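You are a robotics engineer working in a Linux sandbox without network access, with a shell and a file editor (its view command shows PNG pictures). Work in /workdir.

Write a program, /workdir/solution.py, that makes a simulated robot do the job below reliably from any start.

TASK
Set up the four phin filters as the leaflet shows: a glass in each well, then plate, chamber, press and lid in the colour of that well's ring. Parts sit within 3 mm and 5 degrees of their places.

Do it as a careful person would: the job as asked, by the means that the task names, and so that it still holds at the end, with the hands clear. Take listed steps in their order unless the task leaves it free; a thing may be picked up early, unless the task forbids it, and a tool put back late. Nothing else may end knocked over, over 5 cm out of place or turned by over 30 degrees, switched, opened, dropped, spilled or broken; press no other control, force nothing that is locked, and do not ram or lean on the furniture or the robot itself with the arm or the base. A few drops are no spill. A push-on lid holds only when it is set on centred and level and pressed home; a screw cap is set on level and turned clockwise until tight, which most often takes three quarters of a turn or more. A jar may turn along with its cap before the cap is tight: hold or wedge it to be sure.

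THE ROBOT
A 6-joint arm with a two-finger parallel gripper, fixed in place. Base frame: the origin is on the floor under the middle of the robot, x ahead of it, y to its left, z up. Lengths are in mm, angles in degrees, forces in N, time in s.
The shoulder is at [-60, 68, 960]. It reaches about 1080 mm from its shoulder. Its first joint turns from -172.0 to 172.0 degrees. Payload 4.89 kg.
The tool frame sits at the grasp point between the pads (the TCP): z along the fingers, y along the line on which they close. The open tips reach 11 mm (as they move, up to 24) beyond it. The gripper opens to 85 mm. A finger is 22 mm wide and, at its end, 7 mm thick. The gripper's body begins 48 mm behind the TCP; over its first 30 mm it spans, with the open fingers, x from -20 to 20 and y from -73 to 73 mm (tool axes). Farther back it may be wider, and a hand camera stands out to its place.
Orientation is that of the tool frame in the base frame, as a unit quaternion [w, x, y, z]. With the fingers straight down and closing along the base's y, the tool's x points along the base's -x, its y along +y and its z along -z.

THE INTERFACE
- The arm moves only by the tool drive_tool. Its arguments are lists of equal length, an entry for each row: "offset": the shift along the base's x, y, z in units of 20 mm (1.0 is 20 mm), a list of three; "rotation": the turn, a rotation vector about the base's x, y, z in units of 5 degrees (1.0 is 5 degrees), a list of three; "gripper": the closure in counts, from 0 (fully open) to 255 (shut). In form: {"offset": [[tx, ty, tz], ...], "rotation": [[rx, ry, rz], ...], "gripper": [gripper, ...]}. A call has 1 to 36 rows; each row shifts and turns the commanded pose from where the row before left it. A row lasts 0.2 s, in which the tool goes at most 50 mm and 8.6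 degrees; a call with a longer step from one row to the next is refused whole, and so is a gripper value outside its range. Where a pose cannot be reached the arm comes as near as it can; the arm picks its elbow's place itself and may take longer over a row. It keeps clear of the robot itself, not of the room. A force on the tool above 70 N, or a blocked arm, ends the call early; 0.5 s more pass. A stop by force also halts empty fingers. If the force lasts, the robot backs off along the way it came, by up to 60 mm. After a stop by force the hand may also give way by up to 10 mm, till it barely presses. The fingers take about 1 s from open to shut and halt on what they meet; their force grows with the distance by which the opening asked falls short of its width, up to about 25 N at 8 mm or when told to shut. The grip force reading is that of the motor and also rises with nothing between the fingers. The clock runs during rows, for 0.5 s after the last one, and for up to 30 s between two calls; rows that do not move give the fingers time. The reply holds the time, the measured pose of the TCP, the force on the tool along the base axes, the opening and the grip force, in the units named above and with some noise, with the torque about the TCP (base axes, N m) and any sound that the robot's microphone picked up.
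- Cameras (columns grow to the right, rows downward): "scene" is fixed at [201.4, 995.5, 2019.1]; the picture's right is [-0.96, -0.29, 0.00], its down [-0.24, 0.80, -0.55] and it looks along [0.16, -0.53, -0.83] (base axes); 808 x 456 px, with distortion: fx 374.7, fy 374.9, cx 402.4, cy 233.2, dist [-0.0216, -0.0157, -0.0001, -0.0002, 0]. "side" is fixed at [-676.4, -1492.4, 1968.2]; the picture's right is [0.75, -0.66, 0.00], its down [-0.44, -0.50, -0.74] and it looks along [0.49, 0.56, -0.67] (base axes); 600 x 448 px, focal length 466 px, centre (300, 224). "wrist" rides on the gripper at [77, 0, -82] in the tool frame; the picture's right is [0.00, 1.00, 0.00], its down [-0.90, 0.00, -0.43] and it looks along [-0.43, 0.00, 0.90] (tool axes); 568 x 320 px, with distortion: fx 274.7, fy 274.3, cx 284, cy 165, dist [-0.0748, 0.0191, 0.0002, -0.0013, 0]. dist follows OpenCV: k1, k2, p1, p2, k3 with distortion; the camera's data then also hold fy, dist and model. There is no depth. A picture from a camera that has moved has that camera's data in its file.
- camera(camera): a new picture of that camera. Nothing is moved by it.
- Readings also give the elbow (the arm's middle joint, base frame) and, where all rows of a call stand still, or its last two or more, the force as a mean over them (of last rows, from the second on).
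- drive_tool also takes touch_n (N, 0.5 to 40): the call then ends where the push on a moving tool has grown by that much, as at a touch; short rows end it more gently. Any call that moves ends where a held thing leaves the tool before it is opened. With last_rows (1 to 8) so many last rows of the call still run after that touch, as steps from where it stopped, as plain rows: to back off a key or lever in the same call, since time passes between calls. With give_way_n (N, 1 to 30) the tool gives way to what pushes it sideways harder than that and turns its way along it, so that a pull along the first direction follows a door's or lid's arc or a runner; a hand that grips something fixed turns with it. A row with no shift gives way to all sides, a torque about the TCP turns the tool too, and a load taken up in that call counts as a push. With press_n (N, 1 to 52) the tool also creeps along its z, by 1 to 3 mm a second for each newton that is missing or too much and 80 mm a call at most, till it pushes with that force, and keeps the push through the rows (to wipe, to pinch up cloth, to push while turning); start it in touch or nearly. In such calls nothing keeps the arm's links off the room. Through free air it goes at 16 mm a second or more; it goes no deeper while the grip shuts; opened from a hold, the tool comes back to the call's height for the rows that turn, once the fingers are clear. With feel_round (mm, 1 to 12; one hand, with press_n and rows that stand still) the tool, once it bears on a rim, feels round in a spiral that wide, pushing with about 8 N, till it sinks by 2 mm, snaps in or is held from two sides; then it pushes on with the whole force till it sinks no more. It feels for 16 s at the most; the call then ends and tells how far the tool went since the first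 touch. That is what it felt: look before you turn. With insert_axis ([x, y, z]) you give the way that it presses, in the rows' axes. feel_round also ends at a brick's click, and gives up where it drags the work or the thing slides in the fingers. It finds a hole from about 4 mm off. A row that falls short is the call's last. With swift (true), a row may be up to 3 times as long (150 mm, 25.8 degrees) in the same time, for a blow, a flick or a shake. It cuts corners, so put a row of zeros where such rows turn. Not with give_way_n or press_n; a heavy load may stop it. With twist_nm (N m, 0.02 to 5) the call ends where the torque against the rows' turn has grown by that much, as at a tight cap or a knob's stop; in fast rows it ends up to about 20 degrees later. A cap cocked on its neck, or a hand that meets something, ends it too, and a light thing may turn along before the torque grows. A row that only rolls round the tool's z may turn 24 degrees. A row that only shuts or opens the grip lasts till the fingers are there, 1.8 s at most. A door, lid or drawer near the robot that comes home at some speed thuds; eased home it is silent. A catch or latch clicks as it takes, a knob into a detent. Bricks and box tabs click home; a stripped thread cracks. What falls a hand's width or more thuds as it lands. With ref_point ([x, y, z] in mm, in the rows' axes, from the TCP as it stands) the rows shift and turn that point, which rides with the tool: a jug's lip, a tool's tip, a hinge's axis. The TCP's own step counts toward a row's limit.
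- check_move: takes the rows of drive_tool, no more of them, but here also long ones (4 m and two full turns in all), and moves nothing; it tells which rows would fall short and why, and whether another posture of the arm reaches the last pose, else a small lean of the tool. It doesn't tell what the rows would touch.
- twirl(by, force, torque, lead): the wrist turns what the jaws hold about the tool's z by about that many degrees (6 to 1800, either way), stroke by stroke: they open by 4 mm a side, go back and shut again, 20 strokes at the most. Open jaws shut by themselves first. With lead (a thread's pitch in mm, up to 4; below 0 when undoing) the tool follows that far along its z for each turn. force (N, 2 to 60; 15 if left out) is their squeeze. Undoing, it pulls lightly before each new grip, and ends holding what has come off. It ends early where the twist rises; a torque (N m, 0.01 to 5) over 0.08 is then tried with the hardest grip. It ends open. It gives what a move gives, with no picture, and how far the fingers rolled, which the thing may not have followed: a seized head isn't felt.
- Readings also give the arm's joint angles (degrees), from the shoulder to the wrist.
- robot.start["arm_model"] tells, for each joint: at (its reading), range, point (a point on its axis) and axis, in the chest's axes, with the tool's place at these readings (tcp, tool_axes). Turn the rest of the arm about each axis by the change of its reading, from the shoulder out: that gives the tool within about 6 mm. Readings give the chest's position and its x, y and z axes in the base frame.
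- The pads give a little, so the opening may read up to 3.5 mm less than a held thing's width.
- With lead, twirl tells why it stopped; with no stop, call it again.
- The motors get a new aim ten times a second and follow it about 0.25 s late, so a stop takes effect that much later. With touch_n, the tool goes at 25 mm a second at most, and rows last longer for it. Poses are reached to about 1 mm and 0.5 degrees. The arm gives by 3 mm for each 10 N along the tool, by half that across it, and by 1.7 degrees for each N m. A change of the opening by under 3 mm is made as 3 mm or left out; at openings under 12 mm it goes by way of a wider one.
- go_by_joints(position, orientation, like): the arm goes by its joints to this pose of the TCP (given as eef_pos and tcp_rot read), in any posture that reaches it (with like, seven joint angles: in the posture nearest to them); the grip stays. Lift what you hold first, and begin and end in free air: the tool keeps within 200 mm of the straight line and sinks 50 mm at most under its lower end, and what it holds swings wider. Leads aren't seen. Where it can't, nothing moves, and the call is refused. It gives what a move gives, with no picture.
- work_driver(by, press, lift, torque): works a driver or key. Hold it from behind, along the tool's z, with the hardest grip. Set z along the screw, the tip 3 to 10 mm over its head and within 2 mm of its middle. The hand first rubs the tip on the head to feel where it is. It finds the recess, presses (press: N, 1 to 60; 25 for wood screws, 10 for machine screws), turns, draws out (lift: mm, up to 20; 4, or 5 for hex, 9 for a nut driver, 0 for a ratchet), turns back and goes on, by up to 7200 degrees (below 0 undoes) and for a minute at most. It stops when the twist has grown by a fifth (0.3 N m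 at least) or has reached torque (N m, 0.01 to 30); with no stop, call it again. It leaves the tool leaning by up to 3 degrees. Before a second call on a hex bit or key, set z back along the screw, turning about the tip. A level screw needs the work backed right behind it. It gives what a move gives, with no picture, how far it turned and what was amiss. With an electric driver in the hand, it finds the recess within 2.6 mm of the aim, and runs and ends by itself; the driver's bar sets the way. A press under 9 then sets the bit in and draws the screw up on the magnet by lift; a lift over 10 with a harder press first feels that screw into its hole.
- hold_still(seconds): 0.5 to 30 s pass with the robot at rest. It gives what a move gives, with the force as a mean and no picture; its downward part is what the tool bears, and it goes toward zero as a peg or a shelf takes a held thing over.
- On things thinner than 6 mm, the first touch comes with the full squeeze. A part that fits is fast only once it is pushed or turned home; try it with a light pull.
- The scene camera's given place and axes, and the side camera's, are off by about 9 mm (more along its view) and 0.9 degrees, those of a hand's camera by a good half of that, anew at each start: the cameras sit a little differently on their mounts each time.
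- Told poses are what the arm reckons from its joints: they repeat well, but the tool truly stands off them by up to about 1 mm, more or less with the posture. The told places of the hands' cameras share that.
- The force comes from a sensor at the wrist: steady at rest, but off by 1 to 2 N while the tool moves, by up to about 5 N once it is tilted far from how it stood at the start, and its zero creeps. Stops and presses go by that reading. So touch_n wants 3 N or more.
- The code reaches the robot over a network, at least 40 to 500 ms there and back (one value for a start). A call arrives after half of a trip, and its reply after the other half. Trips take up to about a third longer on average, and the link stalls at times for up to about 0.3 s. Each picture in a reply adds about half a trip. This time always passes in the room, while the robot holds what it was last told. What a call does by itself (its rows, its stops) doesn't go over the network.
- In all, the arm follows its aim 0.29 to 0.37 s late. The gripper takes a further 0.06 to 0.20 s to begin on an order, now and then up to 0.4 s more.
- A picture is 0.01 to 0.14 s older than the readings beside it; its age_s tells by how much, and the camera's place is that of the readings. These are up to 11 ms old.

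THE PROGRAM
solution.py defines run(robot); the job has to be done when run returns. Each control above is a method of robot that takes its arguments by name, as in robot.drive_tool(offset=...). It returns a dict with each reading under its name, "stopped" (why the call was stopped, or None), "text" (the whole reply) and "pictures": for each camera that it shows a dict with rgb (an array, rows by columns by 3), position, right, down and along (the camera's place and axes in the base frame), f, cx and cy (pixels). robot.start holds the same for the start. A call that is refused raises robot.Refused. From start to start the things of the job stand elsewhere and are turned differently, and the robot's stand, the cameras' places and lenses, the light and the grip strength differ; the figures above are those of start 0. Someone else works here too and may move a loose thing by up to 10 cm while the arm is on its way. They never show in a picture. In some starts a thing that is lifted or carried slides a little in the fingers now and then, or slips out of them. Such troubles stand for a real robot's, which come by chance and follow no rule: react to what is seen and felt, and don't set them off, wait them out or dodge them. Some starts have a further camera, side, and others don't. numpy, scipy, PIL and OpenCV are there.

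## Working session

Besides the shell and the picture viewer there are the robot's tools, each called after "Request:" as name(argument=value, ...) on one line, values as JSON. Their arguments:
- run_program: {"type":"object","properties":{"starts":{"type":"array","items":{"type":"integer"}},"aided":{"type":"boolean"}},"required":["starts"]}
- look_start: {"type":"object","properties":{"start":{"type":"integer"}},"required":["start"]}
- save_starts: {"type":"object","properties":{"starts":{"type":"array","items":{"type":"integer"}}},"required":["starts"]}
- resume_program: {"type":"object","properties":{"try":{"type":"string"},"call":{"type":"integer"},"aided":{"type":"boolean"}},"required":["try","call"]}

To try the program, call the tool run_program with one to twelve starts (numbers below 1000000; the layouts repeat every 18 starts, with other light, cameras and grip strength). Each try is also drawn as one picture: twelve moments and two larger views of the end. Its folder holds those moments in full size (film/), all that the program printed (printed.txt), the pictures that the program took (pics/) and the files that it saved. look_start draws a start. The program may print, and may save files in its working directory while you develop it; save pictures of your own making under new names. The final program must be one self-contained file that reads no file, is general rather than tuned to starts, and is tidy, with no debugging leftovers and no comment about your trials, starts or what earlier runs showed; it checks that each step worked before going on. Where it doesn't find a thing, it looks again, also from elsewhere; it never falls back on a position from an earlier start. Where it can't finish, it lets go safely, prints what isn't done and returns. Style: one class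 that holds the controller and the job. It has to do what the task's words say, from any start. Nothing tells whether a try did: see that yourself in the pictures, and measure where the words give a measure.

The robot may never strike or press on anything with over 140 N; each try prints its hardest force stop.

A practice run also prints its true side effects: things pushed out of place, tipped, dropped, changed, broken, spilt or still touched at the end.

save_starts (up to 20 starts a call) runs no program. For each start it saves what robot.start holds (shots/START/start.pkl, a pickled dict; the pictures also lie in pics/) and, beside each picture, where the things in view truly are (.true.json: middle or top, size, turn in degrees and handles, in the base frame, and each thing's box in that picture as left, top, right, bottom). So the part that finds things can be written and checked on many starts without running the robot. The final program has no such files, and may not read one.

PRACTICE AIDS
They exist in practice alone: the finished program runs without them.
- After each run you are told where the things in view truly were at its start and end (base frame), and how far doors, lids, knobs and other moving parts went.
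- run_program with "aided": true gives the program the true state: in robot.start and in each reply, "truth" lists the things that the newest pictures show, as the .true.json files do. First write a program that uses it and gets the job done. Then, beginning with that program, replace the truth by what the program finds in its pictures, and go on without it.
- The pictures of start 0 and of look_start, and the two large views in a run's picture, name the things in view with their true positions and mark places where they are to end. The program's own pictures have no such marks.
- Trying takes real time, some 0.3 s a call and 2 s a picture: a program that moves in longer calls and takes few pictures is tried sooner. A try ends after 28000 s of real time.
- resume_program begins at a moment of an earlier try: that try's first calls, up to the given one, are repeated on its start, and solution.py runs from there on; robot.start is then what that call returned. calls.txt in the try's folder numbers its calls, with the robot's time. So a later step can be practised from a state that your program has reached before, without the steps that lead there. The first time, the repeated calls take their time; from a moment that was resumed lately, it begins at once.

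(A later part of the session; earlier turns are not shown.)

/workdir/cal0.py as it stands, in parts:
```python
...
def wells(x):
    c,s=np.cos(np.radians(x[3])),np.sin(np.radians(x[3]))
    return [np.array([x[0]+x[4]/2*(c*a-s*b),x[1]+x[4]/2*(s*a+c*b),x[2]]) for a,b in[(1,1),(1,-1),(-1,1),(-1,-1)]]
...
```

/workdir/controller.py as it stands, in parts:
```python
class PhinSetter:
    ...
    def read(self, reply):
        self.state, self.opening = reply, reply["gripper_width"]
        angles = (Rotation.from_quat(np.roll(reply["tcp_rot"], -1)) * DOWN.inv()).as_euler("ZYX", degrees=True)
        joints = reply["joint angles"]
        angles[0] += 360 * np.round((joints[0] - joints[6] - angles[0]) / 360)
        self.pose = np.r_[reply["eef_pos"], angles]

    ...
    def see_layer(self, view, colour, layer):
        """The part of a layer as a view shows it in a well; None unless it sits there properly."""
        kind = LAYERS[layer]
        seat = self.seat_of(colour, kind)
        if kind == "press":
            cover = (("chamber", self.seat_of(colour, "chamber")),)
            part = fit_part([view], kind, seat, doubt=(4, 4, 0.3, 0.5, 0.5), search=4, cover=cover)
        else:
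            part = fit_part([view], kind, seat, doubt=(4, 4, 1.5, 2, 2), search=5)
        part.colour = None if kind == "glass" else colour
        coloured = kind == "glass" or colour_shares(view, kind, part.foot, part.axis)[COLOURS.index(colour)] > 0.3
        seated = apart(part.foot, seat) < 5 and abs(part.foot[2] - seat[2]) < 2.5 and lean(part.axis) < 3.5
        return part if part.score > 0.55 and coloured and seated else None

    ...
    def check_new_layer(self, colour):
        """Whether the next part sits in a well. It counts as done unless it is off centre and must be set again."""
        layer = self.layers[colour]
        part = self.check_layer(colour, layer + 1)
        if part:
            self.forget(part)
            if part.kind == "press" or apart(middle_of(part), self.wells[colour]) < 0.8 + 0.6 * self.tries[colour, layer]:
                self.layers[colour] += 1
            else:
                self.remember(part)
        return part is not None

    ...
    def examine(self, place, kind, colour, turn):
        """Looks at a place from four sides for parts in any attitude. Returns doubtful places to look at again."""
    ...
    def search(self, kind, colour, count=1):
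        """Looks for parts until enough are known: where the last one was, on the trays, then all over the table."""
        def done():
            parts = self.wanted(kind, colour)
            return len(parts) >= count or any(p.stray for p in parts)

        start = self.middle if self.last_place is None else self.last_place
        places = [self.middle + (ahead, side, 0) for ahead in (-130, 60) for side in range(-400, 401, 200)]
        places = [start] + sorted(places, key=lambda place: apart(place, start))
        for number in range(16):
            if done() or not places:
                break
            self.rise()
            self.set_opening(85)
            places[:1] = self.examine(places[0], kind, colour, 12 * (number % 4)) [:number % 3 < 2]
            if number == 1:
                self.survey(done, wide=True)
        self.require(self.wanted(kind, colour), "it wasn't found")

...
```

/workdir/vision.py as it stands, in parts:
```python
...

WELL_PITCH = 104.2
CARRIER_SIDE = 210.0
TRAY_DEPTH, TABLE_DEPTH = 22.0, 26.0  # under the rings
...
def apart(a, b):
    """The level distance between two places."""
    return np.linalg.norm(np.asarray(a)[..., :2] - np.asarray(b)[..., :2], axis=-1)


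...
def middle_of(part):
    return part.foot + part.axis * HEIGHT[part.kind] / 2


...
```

```bash
cd /workdir && sed -n '401,$p' controller.py; cat debug.py; cat build.sh
```

```text
        leaflet = self.leaflet + [(0.35 * z, aside, z) for z in range(0, 271, 30) for aside in range(-220, 221, 20)]
        return np.vstack([carrier, leaflet] + [points_on(p) for p in self.loose + self.stacked() if p is not but])

    def choose(self, options, opening, points):
        """Of some (cost, pose) pairs, the cheapest pose that is in reach and leaves room round the hand."""
        best, least = None, np.inf
        for cost, pose in sorted(options, key=lambda option: option[0]):
            if cost < least and min(*spare_reach(pose), *spare_reach(backed(pose, 70))) > 0:
                gap = clearance(pose, opening, points[apart(points, pose) < 400])
                cost += 0.15 * max(14 - gap, 0) ** 2
                if gap > 1 and cost < least:
                    best, least = pose, cost
        self.require(best is not None, "there is no room for the hand")
        return best

    # ----- gripping

    @staticmethod
    def grip_width(part):
        return GRIPS[part.kind].girth if toppled(part) else GRIPS[part.kind].width

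    def grasp_pose(self, part, angles):
        """The pose, at given angles, in which the closed fingers hold a part."""
        pose, width = np.r_[0, 0, 0, angles], self.grip_width(part)
        along = turn_of(pose).apply(UP)
        if toppled(part):
            tips = part.foot + WAIST[part.kind] * part.axis + 8 * along
        else:
            slant = along - part.axis * (along @ part.axis)
            tip = GRIPS[part.kind].tip - (3 if part.kind == "press" and np.linalg.norm(slant) > 0.1 else 0)
            tips = part.foot + part.axis * (tip + 11 * np.linalg.norm(slant)) + 12 * slant
        return shifted(pose, tips - along * tip_reach(width))

    def plan_grasp(self, part):
        """The grasp that slants least against the part, or for a toppled one lets the hand right it best."""
        ahead, width, options = azimuth(part.foot), self.grip_width(part), []
        tried = [yaw for foot, yaw in self.grasps if apart(foot, part.foot) < 10]
        self.grasps.append((part.foot, np.inf))
        slants = range(-180, 180, 6) if toppled(part) else (0, -5, 5, -10, *range(10, 40, 3))
        ways = np.array(list(product(range(0, 360, 10), slants)))
        tilt = Rotation.from_rotvec(unit(np.cross(UP, part.axis)) * lean(part.axis), degrees=True)
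        turns = (tilt * Rotation.from_euler("ZY", ways, degrees=True)).as_euler("ZYX", degrees=True)
        for slant, (yaw, pitch, roll) in zip(ways[:, 1], turns):
            if abs(pitch) > 62 or abs(roll) > 20:
                continue
            yaw = (yaw - ahead + 195) % 360 - 195 + ahead
            pose = self.grasp_pose(part, (yaw, pitch, roll))
            if toppled(part):
                cost = abs(slant - np.clip(slant, *PITCH_RANGE)) + 0.1 * abs(pitch)
            else:
                cost = abs(slant) + 15 * (part.kind == "press" and abs(slant) > 6)
            cost += 0.03 * abs(yaw - ahead) + 0.5 * abs(roll) + 10 * sum(abs(yaw - y) < 25 for y in tried)
            if pose[2] - hang(pose, width) > self.tray - 4:
                options.append((cost, pose))
        grasp = self.choose(options, min(width + 17, 85), self.obstacles(part))
        self.grasps.pop()
        return grasp

    def fetch(self, kind, colour):
        """Goes to a part until it is seen from close by where it was expected, and picks it up."""
        for _ in range(6):
            self.search(kind, colour)
            part = self.wanted(kind, colour)[0]
            self.last_place, opening = part.foot, min(self.grip_width(part) + 17, 85)
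            grasp = self.plan_grasp(part)
            gap = clearance(grasp, opening, self.obstacles(part))
            self.set_opening(max(opening, 73))
            view = self.look_from(backed(grasp, 70))
            self.scan(view)
            seen = [p for p in self.wanted(kind, colour) if p.view is view and apart(p.foot, self.last_place) < 8]
            if not seen:
                self.forget(part)
            elif clearance(grasp, opening, self.obstacles(seen[0])) > min(gap - 3, 7):
                return self.pick(seen[0], self.grasp_pose(seen[0], grasp[3:]))
        raise RuntimeError("it wasn't seen twice in one place")

    def pick(self, part, grasp):
        """Comes down round a part, checks that it's between the fingers, grips it and lifts it."""
        width = self.grip_width(part)
        self.grasps.append((part.foot, grasp[3]))
        self.set_opening(min(width + 17, 85))
        self.approach(backed(grasp, 62))
        touched = not self.feel_to(grasp)
        self.require(not touched or np.linalg.norm(self.pose[:3] - grasp[:3]) < 4, "something was in the way")
        doubt = (4, 4, 2, 2, 2) if part.stray else (4, 4, 0.2, 0.01, 0.01)
        seen = fit_part([self.look()], part.kind, part.foot, part.axis, doubt, search=5)
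        there = seen.score > (0.35 if toppled(part) else 0.5) and apart(seen.foot, part.foot) < 6
        self.require(there, "it wasn't between the fingers")
        if apart(seen.foot, part.foot) > 1.5:
            self.feel_to(shifted(self.pose, (seen.foot - part.foot) * (1, 1, 0)))
        self.set_opening(0)
        if abs(self.opening - width) > 4:
            self.set_opening(min(width + 17, 85))
            raise RuntimeError("the fingers didn't close on it properly")
        back = turn_of(self.pose).inv()
        axis = back.apply(seen.axis)
        self.held = Record(kind=part.kind, colour=part.colour, width=self.opening, axis=unit(axis * (1, 0, 1)),
                           foot=back.apply(seen.foot - self.pose[:3]) * (1, 0, 1),
                           awkward=toppled(part) or part.kind == "press" and lean(-axis) > 6)
        self.forget(part)
        self.grasps = [(foot, yaw) for foot, yaw in self.grasps if apart(foot, part.foot) >= 10]
        if not part.stray:
            self.vacated.append(part.foot)
        self.move(shifted(self.pose, 60 * (UP if toppled(part) else part.axis)), 15)

    def see_held(self, view):
        """Measures how the part lies in the fingers, where it may have slid or swung."""
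        held, pivot = self.held, np.array([0, 0, tip_reach(self.opening) - 4])

        def fit(slide, swing, doubt, search):
            turn = Rotation.from_euler("y", swing, degrees=True)
            foot, axis = pivot + turn.apply(held.foot + slide * UP - pivot), turn.apply(held.axis)
            return fit_part([view], held.kind, view.tcp + view.axes @ foot, view.axes @ axis, doubt, search,
                            basis=view.axes)

        best, near = fit(0, 0, (0.4, 0.4, 0.1, 0.4, 0.4), 1), fit(0, 0, (4, 0.7, 4, 0.7, 5), 4)
        if near.score > best.score + 0.06:
            best = near
        if best.score < 0.62:
            far = max((fit(slide, swing, (4, 1.4, 4, 2.5, 5), 9) for slide in (0, 14, -12)
                       for swing in (0, 9, -9, 18, -18, 28, -28)), key=lambda part: part.score)
            if far.score > best.score + 0.08:
                best = far
        self.require(best.score > 0.5, "it wasn't seen in the fingers")
        held.foot, held.axis = (best.foot - view.tcp) @ view.axes, best.axis @ view.axes

    # ----- setting down

    def upright_pose(self, foot, yaw):
        """The pose in which the held part stands as upright as the hand allows, its foot at a place."""
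        x, y, z = DOWN.apply(self.held.axis)
        pitch, roll = np.clip(-np.degrees(np.arctan2(x, z)), *PITCH_RANGE), np.degrees(np.arctan2(y, np.hypot(x, z)))
        pose = np.array([0, 0, 0, yaw, pitch, roll])
        return shifted(pose, foot - turn_of(pose).apply(self.held.foot))

    def ways_to(self, foot):
        """(cost, pose) pairs for setting the held part at a place; the hand had best lean toward the robot."""
        poses = [self.upright_pose(foot, azimuth(foot) + turn) for turn in range(-170, 151, 10)]
        return [(0.05 * abs(p[3] - azimuth(foot)) if p[4] < 9 else 0.1 * apart(backed(p, 242), SHOULDER), p)
                for p in poses]

    def lower(self, goal):
        """Lowers the held part until it bears on something; how far it then is above the pose."""
        for _ in range(3):
            before = self.pose[2]
            self.feel_to(shifted(goal, -7 * UP), 3)
            if self.pose[2] < goal[2] + 1.5 or before - self.pose[2] < 1:
                break
        return self.pose[2] - goal[2]

    def release(self):
        """Opens the fingers just enough and draws them straight up."""
        held, self.held = self.held, None
        self.last_place = self.pose[:3]
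        self.set_opening(min(self.opening + (7 if held.awkward else GRIPS[held.kind].slack), 85))
        self.move(shifted(self.pose, 45 * UP), 8)

    def set_aside(self):
        """Stands the held part on a free place near the robot: on a tray, or in front of the carrier."""
        held, points = self.held, self.obstacles()
        spots = self.vacated + [self.middle + (-158, aside, -TABLE_DEPTH) for aside in (0, -55, 55)]
        spots = [s for s in spots if apart(s, SHOULDER) < 880 and apart(points, s).min() > RADIUS[held.kind] + 5]
        for _ in range(3):
            options = [(cost + 0.02 * apart(spot, self.pose) + 3 * (self.tray - spot[2]),
                        np.r_[pose[:2], spot[2] + hang(pose, self.opening, held), pose[3:]])
                       for spot in spots for cost, pose in self.ways_to(spot)]
            goal = self.choose(options, self.opening + 7, points)
            foot = goal[:3] + turn_of(goal).apply(held.foot)
            spot = min(spots, key=lambda s: apart(s, foot))
            spots = [s for s in spots if s is not spot]
            if self.travel(goal) and self.lower(goal) < 22:
                self.release()
                return self.remember(Record(kind=held.kind, colour=held.colour, foot=spot, axis=UP))
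        raise RuntimeError("no free place was found to set it down")

    def place(self, colour):
        """Sets the held part on the stack in a well, as near to the well's axis as what is below allows."""
        kind, layer = self.held.kind, self.layers[colour]
        seat, depth = self.seat_of(colour, kind), GRIPS[kind].entry - GRIPS[kind].seat
        self.require(not self.covered(colour), "something lies over its well")
        yaw = self.choose(self.ways_to(seat), self.opening + 7, self.obstacles())[3]
        for nudge in ((0, 0), (0, 0), (1, 0), (-1, 0), (0, 1), (0, -1)):
            view = self.look_from(self.over_well(colour, layer, *self.upright_pose(seat, yaw)[3:]))
            self.see_held(view)
            below = self.see_layer(view, colour, layer - (kind == "lid"))
            self.require(below, "what it goes on wasn't seen in its place")
            mouth = (below.foot + below.axis * HEIGHT[below.kind])[:2]
            aim = np.r_[mouth + (seat[:2] - mouth) / max(apart(seat, mouth) / 0.8, 1) + nudge, seat[2]]
            self.approach(self.upright_pose(aim + (depth + 14) * UP, yaw))
            self.see_held(self.look())
            self.feel_to(self.upright_pose(aim + (depth + 7) * UP, yaw), 3)
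            if self.lower(self.upright_pose(aim, yaw)) < min(depth / 2, 6):
                self.release()
                self.set_opening(73)
                return self.require(self.check_new_layer(colour), "it wasn't seen to sit in its place")
            self.move(self.upright_pose(aim + (depth + 14) * UP, yaw), 8)
        raise RuntimeError("it didn't go into its place")

    # ----- the job

    def prepare(self):
        self.find_carrier()
        self.calibrate()
        self.survey(lambda: False)

    def next_well(self):
        """The well to work on: one of the lowest stacks; None if nothing more can be done."""
        def rank(colour):
            parts = self.wanted(ORDER[self.layers[colour]], colour)
            if not parts:
                return self.layers[colour], 500
            return self.layers[colour], (self.urgency(parts[0]) - 0.5 * apart(parts[0].foot, self.wells[colour])
                                         + 200 * self.tries[colour, self.layers[colour]] * (not parts[0].stray))

        return min((c for c, layer in self.layers.items() if layer < len(ORDER) and self.tries[c, layer] < TRIES),
                   key=rank, default=None)

    def install(self, colour):
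        """Brings the next part to a well. One that can't go in as it is gripped is stood up and taken anew."""
        for _ in range(4):
            if self.held:
                self.set_aside()
            self.fetch(ORDER[self.layers[colour]], colour)
            if not self.held.awkward:
                return self.place(colour)
        raise RuntimeError("it couldn't be stood up")

    def recover(self, colour, layer):
        """Empties the hand and finds out where the carrier, the stacks and the part for a well now are."""
        if self.held:
            self.set_aside()
        self.rise()
        self.set_opening(85)
        self.follow_carrier()
        if self.layers[colour] == layer and not self.check_new_layer(colour):
            self.search(ORDER[layer], colour, 1 if layer else list(self.layers.values()).count(0))
        self.check_stacks()

    def build(self):
        while colour := self.next_well():
            layer = self.layers[colour]
            self.tries[colour, layer] += 1
            if not self.attempt(self.install, colour):
                self.attempt(self.recover, colour, layer) or self.attempt(self.recover, colour, layer)

    def let_go(self):
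        if not self.attempt(self.set_aside) and self.held:
            self.feel_to(np.r_[self.pose[:2], self.tray, self.pose[3:]])
            self.release()

    def run(self):
        if any(self.attempt(self.prepare) for _ in range(3)):
            while self.next_well():
                self.build()
                if self.held:
                    self.attempt(self.let_go)
                self.attempt(self.check_stacks)
            self.attempt(self.rise)
        for colour, layer in self.layers.items():
            if layer < len(ORDER):
                print(f"Not done: {', '.join(ORDER[layer:])} of the {colour} filter.")
        if self.kinds_left():
            print(f"The last trouble: {self.trouble}.")


def run(robot):
    PhinSetter(robot).run()


# ---------------------------------------------------------------- development hooks
import pickle, time, traceback
np.set_printoptions(suppress=True, precision=1, linewidth=200)
_LOG, _PICS, _FITS = [], [], []
P = PhinSetter
def _say(self, *a, loud=False):
    _LOG.append('%6.1f p%d ' % (self.state['time_s'], len(_PICS) - 1) + ' '.join(str(x) for x in a))
    if loud: print(_LOG[-1][:170])
def _truth(self, a):
    T = [np.array(t['centre']) - middle_of(a) for t in self.state.get('truth') or [] if a.kind in t['name']]
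    T = [t for t in T if np.linalg.norm(t) < 25]
    return 'true %s' % T[0] if T else ''
def _name(p): return '%s-%s(%.0f,%.0f%s)%.2f' % ((p.colour or '')[:2], p.kind[:2], *p.foot[:2], ',%.0f,t%.0f' % (p.foot[2], lean(p.axis)) if getattr(p, 'stray', 1) else '', getattr(p, 'trust', getattr(p, 'score', 0)))
def _hook(f):
    name = f.__name__[1:]; old = getattr(P, name)
    setattr(P, name, lambda self, *a, **k: f(self, lambda *b: old(self, *(b or a), **k), *a))
_fit = fit_part
def fit_part(*a, **k):
    _FITS.append(_fit(*a, **k)); del _FITS[:-40]; return _FITS[-1]
_strays = find_strays
def find_strays(*a):
    r = _strays(*a); _LOG.append('   strays ' + ' '.join(_name(p) for p in r[:5])); return r
@_hook
def _look(self, go):
    v = go()
    _PICS.append(dict(jpg=cv2.imencode('.png', np.clip(v.rgb * v.white, 0, 255).round().astype(np.uint8))[1], white=v.white, tcp=v.tcp, axes=v.axes, opening=v.opening, focal=v.focal, centre=v.centre, dist=v.dist, mount=self.mount, wells={c: w.copy() for c, w in self.wells.items()}, layers=dict(self.layers), held=self.held and dict(vars(self.held)), t=self.state['time_s'], truth=self.state.get('truth')))
    return v
@_hook
def _read(self, go, r):
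    go(); s = r.get('stopped')
    if s and 'as much as was asked' not in s or 'out of reach' in r.get('text', ''):
        _say(self, 'STOP', (s or 'reach')[:60], self.pose, 'w', self.opening, 'F', r['force'], loud=True)
    for l in r.get('text', '').split('\n'):
        if 'heard' in l: _say(self, 'SOUND', l, loud=True)
@_hook
def _scan(self, go, v):
    t = time.process_time(); go()
    _say(self, 'scan %.1fs' % (time.process_time() - t), len(self.loose), ' '.join(_name(p) for p in self.loose if p.view is v))
@_hook
def _calibrate(self, go):
    go(); _say(self, 'cal', self.mount[0], self.wells)
@_hook
def _see_layer(self, go, v, colour, layer):
    r = go(); a = _FITS[-1]
    _say(self, 'layer', colour, a.kind, 'ok' if r else 'NO', 'd', middle_of(a) - HEIGHT[a.kind] / 2 * UP - self.seat_of(colour, a.kind), 'lean %.1f sc %.2f sh %.2f' % (lean(a.axis), a.score, a.share), _truth(self, a)); return r
@_hook
def _see_held(self, go, v):
    h = self.held; f, ax = h.foot, h.axis; del _FITS[:]
    try: go()
    finally: _say(self, 'held', h.colour, h.kind, h.foot, 'tilt', np.degrees(h.axis[:2]), 'sc %.2f %.2f %.2f' % (_FITS[0].score, _FITS[1].score, max(x.score for x in _FITS)), 'w', self.opening, 'moved %.1f %.1f' % (np.linalg.norm(h.foot - f), np.degrees(np.linalg.norm(h.axis - ax))), _truth(self, Record(kind=h.kind, foot=v.tcp + v.axes @ h.foot, axis=v.axes @ h.axis)))
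@_hook
def _pick(self, go, part, grasp):
    try: go()
    finally: a = _FITS[-1]; _say(self, 'at', _name(part), grasp[3:] - (azimuth(grasp), 0, 0), 'd', a.foot - part.foot, 'sc %.2f' % a.score, 'w', self.opening, 'gap %.0f' % clearance(grasp, min(self.grip_width(part) + 17, 85), self.obstacles(part)))
@_hook
def _lower(self, go, goal):
    r = go(); _say(self, 'lower miss %.1f' % r, 'side', (self.pose - goal)[:2], 'at', goal, 'w', self.opening); return r
@_hook
def _attempt(self, go, step, *a):
    def wrapped(*b):
        try: step(*b)
        except Exception as e:
            _say(self, 'TROUBLE', traceback.extract_tb(e.__traceback__)[-2].name, b, repr(e)[:110], loud=True); raise
    r = go(wrapped, *a); _say(self, '==', getattr(step, '__name__', ''), a, r, list(self.layers.values())); return r
@_hook
def _check_new_layer(self, go, colour):
    n = self.layers[colour]; r = go()
    if r and n == self.layers[colour]: _say(self, 'RESEAT', colour, ORDER[n], loud=True)
    return r
def run(robot):
    job = PhinSetter(robot); t0 = time.time()
    try: job.run()
    except Exception as e: print(traceback.format_exc()[-20 if "enough" in str(e) else -900:]); _LOG.append(traceback.format_exc())
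    print('layers', list(job.layers.values()), 'sim %.0f real %.0f pics %d' % (job.state['time_s'], time.time() - t0, len(_PICS)))
    open('log.txt', 'w').write('\n'.join(_LOG) + '\n'); pickle.dump(_PICS, open('views.pkl', 'wb'))
#!/bin/sh
cd /workdir
if [ "$1" = final ]; then cat vision.py controller.py > solution.py; else cat vision.py controller.py debug.py > solution.py; fi
cat vision.py controller.py > main.py
python3 -c "import ast;ast.parse(open('solution.py').read())" && wc -l solution.py
```

```bash
cd /workdir && python3 - <<'EOF'
import re
v=open('vision.py').read(); c=open('controller.py').read()
v=v.replace('''WELL_PITCH = 104.2
''','''# How well the outline of a part must fit for it to count as sitting on a stack.
LEAST_FIT = {"ring": 0.75, "glass": 0.68, "plate": 0.6, "chamber": 0.76, "press": 0.5, "lid": 0.72}

WELL_PITCH = 104.2
''')
c=c.replace("return part if part.score > 0.55 and coloured and seated else None","return part if part.score > LEAST_FIT[kind] and coloured and seated else None")
c=c.replace('''            places[:1] = self.examine(places[0], kind, colour, 12 * (number % 4)) [:number % 3 < 2]
''','''            doubtful = self.examine(places.pop(0), kind, colour, 12 * (number % 4))
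            if number % 3 < 2:
                places = doubtful + places
''')
c=c.replace('''            if part.kind == "press" or apart(middle_of(part), self.wells[colour]) < 0.8 + 0.6 * self.tries[colour, layer]:
''','''            centred = apart(middle_of(part), self.wells[colour]) < 0.8 + 0.6 * self.tries[colour, layer]
            if centred or part.kind == "press":
''')
open('vision.py','w').write(v); open('controller.py','w').write(c)
EOF
./build.sh; awk 'length>120' main.py; ls runs; cat chaos.py
```

```text
1294 solution.py
002_start0
003_start0
004_start0
005_start0
006_start19
006_start22
006_start24
006_start26
006_start27
006_start30
006_start31
006_start33
006_start35
007_start0
008_start0
009_start1
009_start2
009_start3
009_start4
009_start5
009_start6
010_start10
010_start11
010_start12
010_start13
010_start14
010_start15
010_start16
010_start17
010_start18
010_start7
010_start8
010_start9
011_start1
011_start11
011_start2
011_start4
011_start5
011_start7

PhinSetter.install = _install
def chaos(self):
    self.find_carrier(); self.calibrate()
    self.search(lambda: self.pose[1] > self.middle[1] + 250)
    rng = np.random.default_rng(int(self.middle[0] * 10))
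    self.install('red'); self.install('red')
    sky = self.skyline
    self.skyline = lambda p: max(sky(p), self.middle[2] + 120)
    drops = []
    for kind, colour in (('glass', None), ('glass', None), ('plate', 'gold'), ('chamber', 'red'), ('plate', 'blue'), ('press', 'red'), ('chamber', 'blue'), ('lid', 'blue'), ('press', 'gold'), ('lid', 'gold')):
        try:
            if not self.wanted(kind, colour) or not self.fetch(kind, colour): continue
        except Exception as e: print(e); continue
        src = self.pose[:3].copy()
        spot = src + (self.middle - src) * rng.uniform(0, 1) + np.r_[rng.normal(0, 25, 2), 0]; spot[2] = self.middle[2] - 22
        pitch = rng.choice([0, 55, -40, 60])
        self.travel(np.r_[spot[:2], spot[2] + 150, azimuth(spot) + (0 if pitch < 9 else -150), pitch, 0])
        self.set_opening(85); self.held = None
        self.move(raised(self.pose, 60))
        ids = []
        for turn in (-150, -70, 10, 100):
            self.travel(self.viewpoint(spot + 30 * UP, 280, azimuth(spot) + turn, 0)); self.look(); ids.append(len(_PICS) - 1)
        drops.append(dict(kind=kind, colour=colour, spot=spot, ids=ids, pitch=pitch, loose=[(p.kind, p.colour, p.foot) for p in self.loose]))
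        pickle.dump(drops, open('drops.pkl', 'wb'))
PhinSetter.run = chaos
PhinSetter.lookouts = lambda self: (np.r_[self.middle + (a, s, 190), 0, 12, 0] for a, s in ((-70, -250), (30, -330), (30, -190), (-70, 190), (-40, 360)))
```

Request:
run_program(starts=[0,6,8,9,10,15], aided=true)

```text
start 0: the program ran to its end; ended at 2133 s after 989 calls; force stops 0; side effects: none; picture: runs/012_start0/film.png
truly, at the start (base frame, mm): phin carrier middle [516.0, 514.0, 743.0], turned 100.0 degrees; phin glass middle [618.0, 327.0, 772.0], turned -88.0 degrees; red phin plate middle [610.0, 844.0, 743.0], turned -90.0 degrees; red phin chamber middle [474.0, 224.0, 761.0], turned -88.0 degrees; red phin press middle [536.0, 695.0, 755.0], turned -90.0 degrees; red phin lid middle [389.0, 893.0, 746.0], turned -90.0 degrees; phin glass middle [622.0, 229.0, 772.0], turned -88.0 degrees; gold phin plate middle [609.0, 744.0, 743.0], turned -90.0 degrees; gold phin chamber middle [546.0, 275.0, 761.0], turned -88.0 degrees; gold phin press middle [537.0, 795.0, 755.0], turned -90.0 degrees; gold phin lid middle [402.0, 172.0, 746.0], turned -88.0 degrees; phin glass middle [625.0, 131.0, 772.0], turned -88.0 degrees; blue phin plate middle [463.0, 745.0, 743.0], turned -90.0 degrees; blue phin chamber middle [477.0, 126.0, 761.0], turned -88.0 degrees; blue phin press middle [389.0, 795.0, 755.0], turned -90.0 degrees; blue phin lid middle [398.0, 270.0, 746.0], turned -88.0 degrees
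truly, at the end (base frame, mm): phin carrier middle [516.0, 514.0, 743.0], turned 100.0 degrees; phin glass middle [455.0, 556.0, 780.0], turned -63.0 degrees; red phin plate middle [474.0, 453.0, 819.0], turned -101.0 degrees; red phin chamber middle [474.0, 453.0, 846.0], turned -71.0 degrees; red phin press middle [536.0, 694.0, 755.0], turned -113.0 degrees; red phin lid middle [389.0, 893.0, 746.0], turned -90.0 degrees; phin glass middle [559.0, 574.0, 780.0], turned -70.0 degrees; gold phin plate middle [456.0, 556.0, 819.0], turned -84.0 degrees; gold phin chamber middle [455.0, 556.0, 846.0], turned -64.0 degrees; gold phin press middle [463.0, 745.0, 755.0], turned -82.0 degrees; gold phin lid middle [402.0, 172.0, 746.0], turned -88.0 degrees; phin glass middle [474.0, 453.0, 780.0], turned -51.0 degrees; blue phin plate middle [576.0, 472.0, 819.0], turned -108.0 degrees; blue phin chamber middle [576.0, 472.0, 846.0], turned -66.0 degrees; blue phin press middle [390.0, 796.0, 755.0], turned -102.0 degrees; blue phin lid middle [398.0, 270.0, 746.0], turned -88.0 degrees
 609.7 p75 TROUBLE choose ('red',) RuntimeError('there is no room for the hand')
 681.8 p85 TROUBLE choose ('blue',) RuntimeError('there is no room for the hand')
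 756.3 p96 TROUBLE choose ('gold',) RuntimeError('there is no room for the hand')
 871.2 p108 TROUBLE choose ('green',) RuntimeError('there is no room for the hand')
 948.8 p119 TROUBLE choose ('red',) RuntimeError('there is no room for the hand')
1020.5 p129 TROUBLE choose ('blue',) RuntimeError('there is no room for the hand')
1095.9 p140 TROUBLE choose ('gold',) RuntimeError('there is no room for the hand')
1173.5 p151 TROUBLE choose ('green',) RuntimeError('there is no room for the hand')
1244.7 p161 TROUBLE choose ('red',) RuntimeError('there is no room for the hand')
1323.5 p172 TROUBLE choose ('blue',) RuntimeError('there is no room for the hand')
1398.4 p183 TROUBLE choose ('gold',) RuntimeError('there is no room for the hand')
1475.5 p194 TROUBLE choose ('green',) RuntimeError('there is no room for the hand')
1552.7 p205 TROUBLE choose ('red',) RuntimeError('there is no room for the hand')
1632.2 p216 TROUBLE choose ('blue',) RuntimeError('there is no room for the hand')
1707.3 p227 TROUBLE choose ('gold',) RuntimeError('there is no room for the hand')
1779.4 p237 TROUBLE choose ('green',) RuntimeError('there is no room for the hand')
1850.7 p247 TROUBLE choose ('red',) RuntimeError('there is no room for the hand')
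1923.6 p257 TROUBLE choose ('blue',) RuntimeError('there is no room for the hand')
1999.1 p268 TROUBLE choose ('gold',) RuntimeError('there is no room for the hand')
2070.5 p278 TROUBLE choose ('green',) RuntimeError('there is no room for the hand')
Not done: press, lid of the red filter.
Not done: press, lid of the gold filter.
Not done: press, lid of the green filter.
Not done: press, lid of the blue filter.
The last trouble: there is no room for the hand.
layers [3, 3, 3, 3] sim 2133 real 854 pics 291

start 6: the program ran to its end; ended at 2628 s after 1037 calls; force stops 0; side effects: none; picture: runs/012_start6/film.png
truly, at the start (base frame, mm): phin carrier middle [623.0, 410.0, 743.0], turned 97.0 degrees; phin glass middle [657.0, 222.0, 772.0], turned -90.0 degrees; red phin plate middle [663.0, 750.0, 743.0], turned -90.0 degrees; red phin chamber middle [510.0, 124.0, 761.0], turned -90.0 degrees; red phin press middle [590.0, 600.0, 755.0], turned -90.0 degrees; red phin lid middle [442.0, 798.0, 746.0], turned -90.0 degrees; phin glass middle [658.0, 124.0, 772.0], turned -90.0 degrees; gold phin plate middle [663.0, 650.0, 743.0], turned -90.0 degrees; gold phin chamber middle [583.0, 173.0, 761.0], turned -90.0 degrees; gold phin press middle [589.0, 728.0, 755.0], turned 89.0 degrees; gold phin lid middle [436.0, 75.0, 746.0], turned -90.0 degrees; phin glass middle [658.0, 26.0, 772.0], turned -90.0 degrees; blue phin plate middle [517.0, 650.0, 743.0], turned -90.0 degrees; blue phin chamber middle [510.0, 26.0, 761.0], turned -90.0 degrees; blue phin press middle [442.0, 700.0, 755.0], turned -90.0 degrees; blue phin lid middle [435.0, 173.0, 746.0], turned -90.0 degrees
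truly, at the end (base frame, mm): phin carrier middle [623.0, 410.0, 743.0], turned 97.0 degrees; phin glass middle [565.0, 455.0, 780.0], turned -77.0 degrees; red phin plate middle [578.0, 353.0, 819.0], turned -106.0 degrees; red phin chamber middle [578.0, 352.0, 846.0], turned -75.0 degrees; red phin press middle [589.0, 600.0, 755.0], turned -98.0 degrees; red phin lid middle [442.0, 798.0, 746.0], turned -90.0 degrees; phin glass middle [668.0, 467.0, 780.0], turned -83.0 degrees; gold phin plate middle [565.0, 456.0, 819.0], turned -97.0 degrees; gold phin chamber middle [565.0, 456.0, 846.0], turned -63.0 degrees; gold phin press middle [516.0, 650.0, 755.0], turned 115.0 degrees; gold phin lid middle [436.0, 75.0, 746.0], turned -90.0 degrees; phin glass middle [577.0, 353.0, 780.0], turned -56.0 degrees; blue phin plate middle [681.0, 365.0, 819.0], turned -119.0 degrees; blue phin chamber middle [681.0, 365.0, 846.0], turned -60.0 degrees; blue phin press middle [442.0, 700.0, 755.0], turned -82.0 degrees; blue phin lid middle [435.0, 173.0, 746.0], turned -90.0 degrees
 471.1 p51 TROUBLE pick ('green',) RuntimeError("it wasn't between the fingers")
 798.2 p87 TROUBLE choose ('red',) RuntimeError('there is no room for the hand')
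 889.5 p98 TROUBLE choose ('blue',) RuntimeError('there is no room for the hand')
 976.3 p109 TROUBLE choose ('gold',) RuntimeError('there is no room for the hand')
1110.1 p122 TROUBLE choose ('green',) RuntimeError('there is no room for the hand')
1199.5 p133 TROUBLE choose ('red',) RuntimeError('there is no room for the hand')
1292.0 p144 TROUBLE choose ('blue',) RuntimeError('there is no room for the hand')
1378.1 p155 TROUBLE choose ('gold',) RuntimeError('there is no room for the hand')
1467.8 p166 TROUBLE choose ('green',) RuntimeError('there is no room for the hand')
1557.0 p177 TROUBLE choose ('red',) RuntimeError('there is no room for the hand')
1649.6 p188 TROUBLE choose ('blue',) RuntimeError('there is no room for the hand')
1736.8 p199 TROUBLE choose ('gold',) RuntimeError('there is no room for the hand')
1826.7 p210 TROUBLE choose ('green',) RuntimeError('there is no room for the hand')
1916.3 p221 TROUBLE choose ('red',) RuntimeError('there is no room for the hand')
2007.2 p232 TROUBLE choose ('blue',) RuntimeError('there is no room for the hand')
2094.6 p243 TROUBLE choose ('gold',) RuntimeError('there is no room for the hand')
2184.5 p254 TROUBLE choose ('green',) RuntimeError('there is no room for the hand')
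2274.0 p265 TROUBLE choose ('red',) RuntimeError('there is no room for the hand')
2366.3 p276 TROUBLE choose ('blue',) RuntimeError('there is no room for the hand')
2454.3 p287 TROUBLE choose ('gold',) RuntimeError('there is no room for the hand')
2545.8 p298 TROUBLE choose ('green',) RuntimeError('there is no room for the hand')
Not done: press, lid of the red filter.
Not done: press, lid of the gold filter.
Not done: press, lid of the green filter.
Not done: press, lid of the blue filter.
The last trouble: there is no room for the hand.
layers [3, 3, 3, 3] sim 2627 real 1015 pics 312

start 8: the program ran to its end; ended at 2012 s after 967 calls; force stops 0; side effects: none; picture: runs/012_start8/film.png
truly, at the start (base frame, mm): phin carrier middle [540.0, 510.0, 743.0], turned 7.0 degrees; phin glass middle [617.0, 328.0, 772.0], turned -90.0 degrees; red phin plate middle [618.0, 833.0, 743.0], turned -95.0 degrees; red phin chamber middle [469.0, 230.0, 761.0], turned -90.0 degrees; red phin press middle [533.0, 689.0, 755.0], turned -95.0 degrees; red phin lid middle [401.0, 898.0, 746.0], turned -95.0 degrees; phin glass middle [617.0, 230.0, 772.0], turned -90.0 degrees; gold phin plate middle [610.0, 733.0, 743.0], turned -95.0 degrees; gold phin chamber middle [543.0, 279.0, 761.0], turned -90.0 degrees; gold phin press middle [541.0, 789.0, 755.0], turned -95.0 degrees; gold phin lid middle [395.0, 181.0, 746.0], turned -90.0 degrees; phin glass middle [617.0, 132.0, 772.0], turned -90.0 degrees; blue phin plate middle [465.0, 744.0, 743.0], turned -95.0 degrees; blue phin chamber middle [469.0, 132.0, 761.0], turned -90.0 degrees; blue phin press middle [394.0, 800.0, 755.0], turned -95.0 degrees; blue phin lid middle [395.0, 279.0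, 746.0], turned -90.0 degrees
truly, at the end (base frame, mm): phin carrier middle [540.0, 510.0, 743.0], turned 7.0 degrees; phin glass middle [481.0, 554.0, 780.0], turned -67.0 degrees; red phin plate middle [482.0, 555.0, 819.0], turned -102.0 degrees; red phin chamber middle [482.0, 555.0, 846.0], turned -68.0 degrees; red phin press middle [533.0, 688.0, 755.0], turned -118.0 degrees; red phin lid middle [401.0, 898.0, 746.0], turned -95.0 degrees; phin glass middle [585.0, 567.0, 780.0], turned -73.0 degrees; gold phin plate middle [586.0, 567.0, 819.0], turned -97.0 degrees; gold phin chamber middle [586.0, 568.0, 846.0], turned -73.0 degrees; gold phin press middle [465.0, 744.0, 755.0], turned -89.0 degrees; gold phin lid middle [395.0, 181.0, 746.0], turned -90.0 degrees; phin glass middle [495.0, 451.0, 780.0], turned -54.0 degrees; blue phin plate middle [495.0, 451.0, 819.0], turned -108.0 degrees; blue phin chamber middle [495.0, 451.0, 846.0], turned -64.0 degrees; blue phin press middle [391.0, 802.0, 755.0], turned -107.0 degrees; blue phin lid middle [395.0, 279.0, 746.0], turned -90.0 degrees
 597.1 p75 TROUBLE choose ('red',) RuntimeError('there is no room for the hand')
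 668.0 p85 TROUBLE choose ('blue',) RuntimeError('there is no room for the hand')
 776.4 p97 TROUBLE choose ('green',) RuntimeError('there is no room for the hand')
 842.0 p107 TROUBLE choose ('gold',) RuntimeError('there is no room for the hand')
 916.4 p117 TROUBLE choose ('red',) RuntimeError('there is no room for the hand')
 988.5 p127 TROUBLE choose ('gold',) RuntimeError('there is no room for the hand')
1058.7 p137 TROUBLE choose ('blue',) RuntimeError('there is no room for the hand')
1123.3 p147 TROUBLE choose ('green',) RuntimeError('there is no room for the hand')
1192.2 p157 TROUBLE choose ('red',) RuntimeError('there is no room for the hand')
1264.2 p167 TROUBLE choose ('gold',) RuntimeError('there is no room for the hand')
1333.3 p177 TROUBLE choose ('blue',) RuntimeError('there is no room for the hand')
1398.0 p187 TROUBLE choose ('green',) RuntimeError('there is no room for the hand')
1467.4 p197 TROUBLE choose ('red',) RuntimeError('there is no room for the hand')
1539.6 p207 TROUBLE choose ('gold',) RuntimeError('there is no room for the hand')
1609.5 p217 TROUBLE choose ('blue',) RuntimeError('there is no room for the hand')
1674.1 p227 TROUBLE choose ('green',) RuntimeError('there is no room for the hand')
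1743.5 p237 TROUBLE choose ('red',) RuntimeError('there is no room for the hand')
1815.7 p247 TROUBLE choose ('gold',) RuntimeError('there is no room for the hand')
1886.6 p257 TROUBLE choose ('blue',) RuntimeError('there is no room for the hand')
1951.9 p267 TROUBLE choose ('green',) RuntimeError('there is no room for the hand')
Not done: press, lid of the red filter.
Not done: press, lid of the gold filter.
Not done: press, lid of the green filter.
Not done: press, lid of the blue filter.
The last trouble: there is no room for the hand.
layers [3, 3, 3, 3] sim 2012 real 855 pics 280

start 9: the program ran to its end; ended at 2136 s after 1027 calls; force stops 0; side effects: none; picture: runs/012_start9/film.png
truly, at the start (base frame, mm): phin carrier middle [577.0, 461.0, 743.0], turned 174.0 degrees; phin glass middle [656.0, 283.0, 772.0], turned -90.0 degrees; red phin plate middle [661.0, 788.0, 743.0], turned -96.0 degrees; red phin chamber middle [508.0, 186.0, 761.0], turned -90.0 degrees; red phin press middle [572.0, 647.0, 755.0], turned -96.0 degrees; red phin lid middle [446.0, 860.0, 746.0], turned -96.0 degrees; phin glass middle [656.0, 185.0, 772.0], turned -90.0 degrees; gold phin plate middle [650.0, 689.0, 743.0], turned -96.0 degrees; gold phin chamber middle [582.0, 234.0, 761.0], turned -90.0 degrees; gold phin press middle [583.0, 746.0, 755.0], turned -96.0 degrees; gold phin lid middle [434.0, 137.0, 746.0], turned -90.0 degrees; phin glass middle [656.0, 87.0, 772.0], turned -90.0 degrees; blue phin plate middle [505.0, 704.0, 743.0], turned -96.0 degrees; blue phin chamber middle [508.0, 88.0, 761.0], turned -90.0 degrees; blue phin press middle [436.0, 762.0, 755.0], turned -96.0 degrees; blue phin lid middle [434.0, 235.0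, 746.0], turned -90.0 degrees
truly, at the end (base frame, mm): phin carrier middle [577.0, 461.0, 743.0], turned 174.0 degrees; phin glass middle [531.0, 518.0, 780.0], turned -73.0 degrees; red phin plate middle [624.0, 404.0, 819.0], turned -110.0 degrees; red phin chamber middle [624.0, 404.0, 846.0], turned -75.0 degrees; red phin press middle [572.0, 646.0, 755.0], turned -109.0 degrees; red phin lid middle [446.0, 860.0, 746.0], turned -96.0 degrees; phin glass middle [635.0, 507.0, 780.0], turned -63.0 degrees; gold phin plate middle [520.0, 415.0, 819.0], turned -104.0 degrees; gold phin chamber middle [520.0, 415.0, 846.0], turned -64.0 degrees; gold phin press middle [505.0, 705.0, 755.0], turned -108.0 degrees; gold phin lid middle [434.0, 137.0, 746.0], turned -90.0 degrees; phin glass middle [520.0, 414.0, 780.0], turned -58.0 degrees; blue phin plate middle [634.0, 508.0, 819.0], turned -115.0 degrees; blue phin chamber middle [635.0, 508.0, 846.0], turned -59.0 degrees; blue phin press middle [435.0, 763.0, 755.0], turned -76.0 degrees; blue phin lid middle [434.0, 235.0, 746.0], turned -90.0 degrees
 206.2 p29 RESEAT gold glass
 636.7 p81 TROUBLE choose ('red',) RuntimeError('there is no room for the hand')
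 706.2 p91 TROUBLE choose ('gold',) RuntimeError('there is no room for the hand')
 781.4 p102 TROUBLE choose ('blue',) RuntimeError('there is no room for the hand')
 889.5 p115 TROUBLE choose ('green',) RuntimeError('there is no room for the hand')
 963.8 p126 TROUBLE choose ('red',) RuntimeError('there is no room for the hand')
1040.7 p137 TROUBLE choose ('gold',) RuntimeError('there is no room for the hand')
1115.4 p148 TROUBLE choose ('green',) RuntimeError('there is no room for the hand')
1187.1 p159 TROUBLE choose ('blue',) RuntimeError('there is no room for the hand')
1260.4 p170 TROUBLE choose ('red',) RuntimeError('there is no room for the hand')
1337.3 p181 TROUBLE choose ('gold',) RuntimeError('there is no room for the hand')
1411.5 p192 TROUBLE choose ('green',) RuntimeError('there is no room for the hand')
1482.0 p203 TROUBLE choose ('blue',) RuntimeError('there is no room for the hand')
1556.1 p214 TROUBLE choose ('red',) RuntimeError('there is no room for the hand')
1633.1 p225 TROUBLE choose ('gold',) RuntimeError('there is no room for the hand')
1708.2 p236 TROUBLE choose ('green',) RuntimeError('there is no room for the hand')
1778.6 p247 TROUBLE choose ('blue',) RuntimeError('there is no room for the hand')
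1852.6 p258 TROUBLE choose ('red',) RuntimeError('there is no room for the hand')
1924.0 p268 TROUBLE choose ('gold',) RuntimeError('there is no room for the hand')
1999.9 p279 TROUBLE choose ('green',) RuntimeError('there is no room for the hand')
2070.5 p290 TROUBLE choose ('blue',) RuntimeError('there is no room for the hand')
Not done: press, lid of the red filter.
Not done: press, lid of the gold filter.
Not done: press, lid of the green filter.
Not done: press, lid of the blue filter.
The last trouble: there is no room for the hand.
layers [3, 3, 3, 3] sim 2136 real 880 pics 304

start 10: the program ran to its end; ended at 2169 s after 1017 calls; force stops 0; side effects: none; picture: runs/012_start10/film.png
truly, at the start (base frame, mm): phin carrier middle [507.0, 421.0, 743.0], turned -86.0 degrees; phin glass middle [605.0, 228.0, 772.0], turned -93.0 degrees; red phin plate middle [595.0, 754.0, 743.0], turned -86.0 degrees; red phin chamber middle [452.0, 139.0, 761.0], turned -93.0 degrees; red phin press middle [531.0, 600.0, 755.0], turned -86.0 degrees; red phin lid middle [371.0, 788.0, 746.0], turned -86.0 degrees; phin glass middle [599.0, 130.0, 772.0], turned -93.0 degrees; gold phin plate middle [601.0, 654.0, 743.0], turned -86.0 degrees; gold phin chamber middle [528.0, 183.0, 761.0], turned -93.0 degrees; gold phin press middle [525.0, 700.0, 755.0], turned -86.0 degrees; gold phin lid middle [375.0, 94.0, 746.0], turned -93.0 degrees; phin glass middle [594.0, 32.0, 772.0], turned -93.0 degrees; blue phin plate middle [455.0, 645.0, 743.0], turned -86.0 degrees; blue phin chamber middle [446.0, 41.0, 761.0], turned -93.0 degrees; blue phin press middle [377.0, 690.0, 755.0], turned -86.0 degrees; blue phin lid middle [381.0, 192.0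, 746.0], turned -93.0 degrees
truly, at the end (base frame, mm): phin carrier middle [507.0, 421.0, 743.0], turned -86.0 degrees; phin glass middle [562.0, 373.0, 780.0], turned -105.0 degrees; red phin plate middle [555.0, 476.0, 819.0], turned -92.0 degrees; red phin chamber middle [555.0, 477.0, 846.0], turned -69.0 degrees; red phin press middle [531.0, 600.0, 755.0], turned 72.0 degrees; red phin lid middle [371.0, 788.0, 746.0], turned -86.0 degrees; phin glass middle [555.0, 476.0, 780.0], turned -79.0 degrees; gold phin plate middle [563.0, 372.0, 819.0], turned -100.0 degrees; gold phin chamber middle [563.0, 373.0, 846.0], turned -77.0 degrees; gold phin press middle [525.0, 699.0, 755.0], turned -104.0 degrees; gold phin lid middle [375.0, 94.0, 746.0], turned -93.0 degrees; phin glass middle [451.0, 470.0, 780.0], turned -44.0 degrees; blue phin plate middle [451.0, 470.0, 819.0], turned -95.0 degrees; blue phin chamber middle [451.0, 470.0, 846.0], turned -53.0 degrees; blue phin press middle [376.0, 691.0, 755.0], turned -110.0 degrees; blue phin lid middle [381.0, 192.0, 746.0], turned -93.0 degrees
 121.4 p19 RESEAT blue glass
 638.5 p81 TROUBLE choose ('gold',) RuntimeError('there is no room for the hand')
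 715.8 p92 TROUBLE choose ('red',) RuntimeError('there is no room for the hand')
 794.6 p103 TROUBLE choose ('green',) RuntimeError('there is no room for the hand')
 871.0 p114 TROUBLE choose ('blue',) RuntimeError('there is no room for the hand')
 946.0 p125 TROUBLE choose ('green',) RuntimeError('there is no room for the hand')
1022.3 p136 TROUBLE choose ('gold',) RuntimeError('there is no room for the hand')
1099.6 p147 TROUBLE choose ('red',) RuntimeError('there is no room for the hand')
1178.7 p158 TROUBLE choose ('blue',) RuntimeError('there is no room for the hand')
1253.9 p169 TROUBLE choose ('green',) RuntimeError('there is no room for the hand')
1328.9 p180 TROUBLE choose ('gold',) RuntimeError('there is no room for the hand')
1405.4 p191 TROUBLE choose ('red',) RuntimeError('there is no room for the hand')
1485.0 p202 TROUBLE choose ('blue',) RuntimeError('there is no room for the hand')
1560.6 p213 TROUBLE choose ('green',) RuntimeError('there is no room for the hand')
1636.7 p224 TROUBLE choose ('gold',) RuntimeError('there is no room for the hand')
1714.5 p235 TROUBLE choose ('red',) RuntimeError('there is no room for the hand')
1793.2 p246 TROUBLE choose ('blue',) RuntimeError('there is no room for the hand')
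1868.6 p257 TROUBLE choose ('green',) RuntimeError('there is no room for the hand')
1944.6 p268 TROUBLE choose ('gold',) RuntimeError('there is no room for the hand')
2022.1 p279 TROUBLE choose ('red',) RuntimeError('there is no room for the hand')
2100.8 p290 TROUBLE choose ('blue',) RuntimeError('there is no room for the hand')
Not done: press, lid of the red filter.
Not done: press, lid of the gold filter.
Not done: press, lid of the green filter.
Not done: press, lid of the blue filter.
The last trouble: there is no room for the hand.
layers [3, 3, 3, 3] sim 2169 real 904 pics 304

start 15: the program ran to its end; ended at 2108 s after 1006 calls; force stops 0; side effects: none; picture: runs/012_start15/film.png
truly, at the start (base frame, mm): phin carrier middle [618.0, 476.0, 743.0], turned -85.0 degrees; phin glass middle [657.0, 290.0, 772.0], turned -87.0 degrees; red phin plate middle [663.0, 800.0, 743.0], turned -90.0 degrees; red phin chamber middle [515.0, 185.0, 761.0], turned -87.0 degrees; red phin press middle [590.0, 650.0, 755.0], turned -90.0 degrees; red phin lid middle [442.0, 848.0, 746.0], turned -90.0 degrees; phin glass middle [663.0, 192.0, 772.0], turned -87.0 degrees; gold phin plate middle [663.0, 700.0, 743.0], turned -90.0 degrees; gold phin chamber middle [586.0, 237.0, 761.0], turned -87.0 degrees; gold phin press middle [590.0, 750.0, 755.0], turned -90.0 degrees; gold phin lid middle [443.0, 132.0, 746.0], turned -87.0 degrees; phin glass middle [668.0, 94.0, 772.0], turned -87.0 degrees; blue phin plate middle [517.0, 700.0, 743.0], turned -90.0 degrees; blue phin chamber middle [520.0, 87.0, 761.0], turned -87.0 degrees; blue phin press middle [442.0, 750.0, 755.0], turned -90.0 degrees; blue phin lid middle [438.0, 230.0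, 746.0], turned -87.0 degrees
truly, at the end (base frame, mm): phin carrier middle [618.0, 476.0, 743.0], turned -85.0 degrees; phin glass middle [560.0, 523.0, 780.0], turned -81.0 degrees; red phin plate middle [665.0, 533.0, 819.0], turned -109.0 degrees; red phin chamber middle [665.0, 533.0, 846.0], turned -65.0 degrees; red phin press middle [590.0, 650.0, 755.0], turned -84.0 degrees; red phin lid middle [442.0, 848.0, 746.0], turned -90.0 degrees; phin glass middle [665.0, 533.0, 780.0], turned -86.0 degrees; gold phin plate middle [675.0, 429.0, 819.0], turned -105.0 degrees; gold phin chamber middle [675.0, 429.0, 846.0], turned -73.0 degrees; gold phin press middle [517.0, 700.0, 755.0], turned -95.0 degrees; gold phin lid middle [443.0, 132.0, 746.0], turned -87.0 degrees; phin glass middle [570.0, 419.0, 780.0], turned -58.0 degrees; blue phin plate middle [561.0, 523.0, 819.0], turned -111.0 degrees; blue phin chamber middle [561.0, 523.0, 846.0], turned -57.0 degrees; blue phin press middle [441.0, 751.0, 755.0], turned -75.0 degrees; blue phin lid middle [438.0, 230.0, 746.0], turned -87.0 degrees
 586.8 p75 TROUBLE choose ('red',) RuntimeError('there is no room for the hand')
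 663.4 p86 TROUBLE choose ('gold',) RuntimeError('there is no room for the hand')
 776.3 p99 TROUBLE choose ('green',) RuntimeError('there is no room for the hand')
 846.8 p110 TROUBLE choose ('blue',) RuntimeError('there is no room for the hand')
 919.7 p121 TROUBLE choose ('gold',) RuntimeError('there is no room for the hand')
 998.2 p132 TROUBLE choose ('red',) RuntimeError('there is no room for the hand')
1074.9 p143 TROUBLE choose ('blue',) RuntimeError('there is no room for the hand')
1146.1 p154 TROUBLE choose ('green',) RuntimeError('there is no room for the hand')
1218.5 p165 TROUBLE choose ('gold',) RuntimeError('there is no room for the hand')
1297.5 p176 TROUBLE choose ('red',) RuntimeError('there is no room for the hand')
1374.1 p187 TROUBLE choose ('blue',) RuntimeError('there is no room for the hand')
1445.6 p198 TROUBLE choose ('green',) RuntimeError('there is no room for the hand')
1517.7 p209 TROUBLE choose ('gold',) RuntimeError('there is no room for the hand')
1596.3 p220 TROUBLE choose ('red',) RuntimeError('there is no room for the hand')
1672.7 p231 TROUBLE choose ('blue',) RuntimeError('there is no room for the hand')
1744.5 p242 TROUBLE choose ('green',) RuntimeError('there is no room for the hand')
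1816.7 p253 TROUBLE choose ('gold',) RuntimeError('there is no room for the hand')
1894.3 p264 TROUBLE choose ('red',) RuntimeError('there is no room for the hand')
1971.6 p275 TROUBLE choose ('blue',) RuntimeError('there is no room for the hand')
2043.5 p286 TROUBLE choose ('green',) RuntimeError('there is no room for the hand')
Not done: press, lid of the red filter.
Not done: press, lid of the gold filter.
Not done: press, lid of the green filter.
Not done: press, lid of the blue filter.
The last trouble: there is no room for the hand.
layers [3, 3, 3, 3] sim 2108 real 877 pics 300
```

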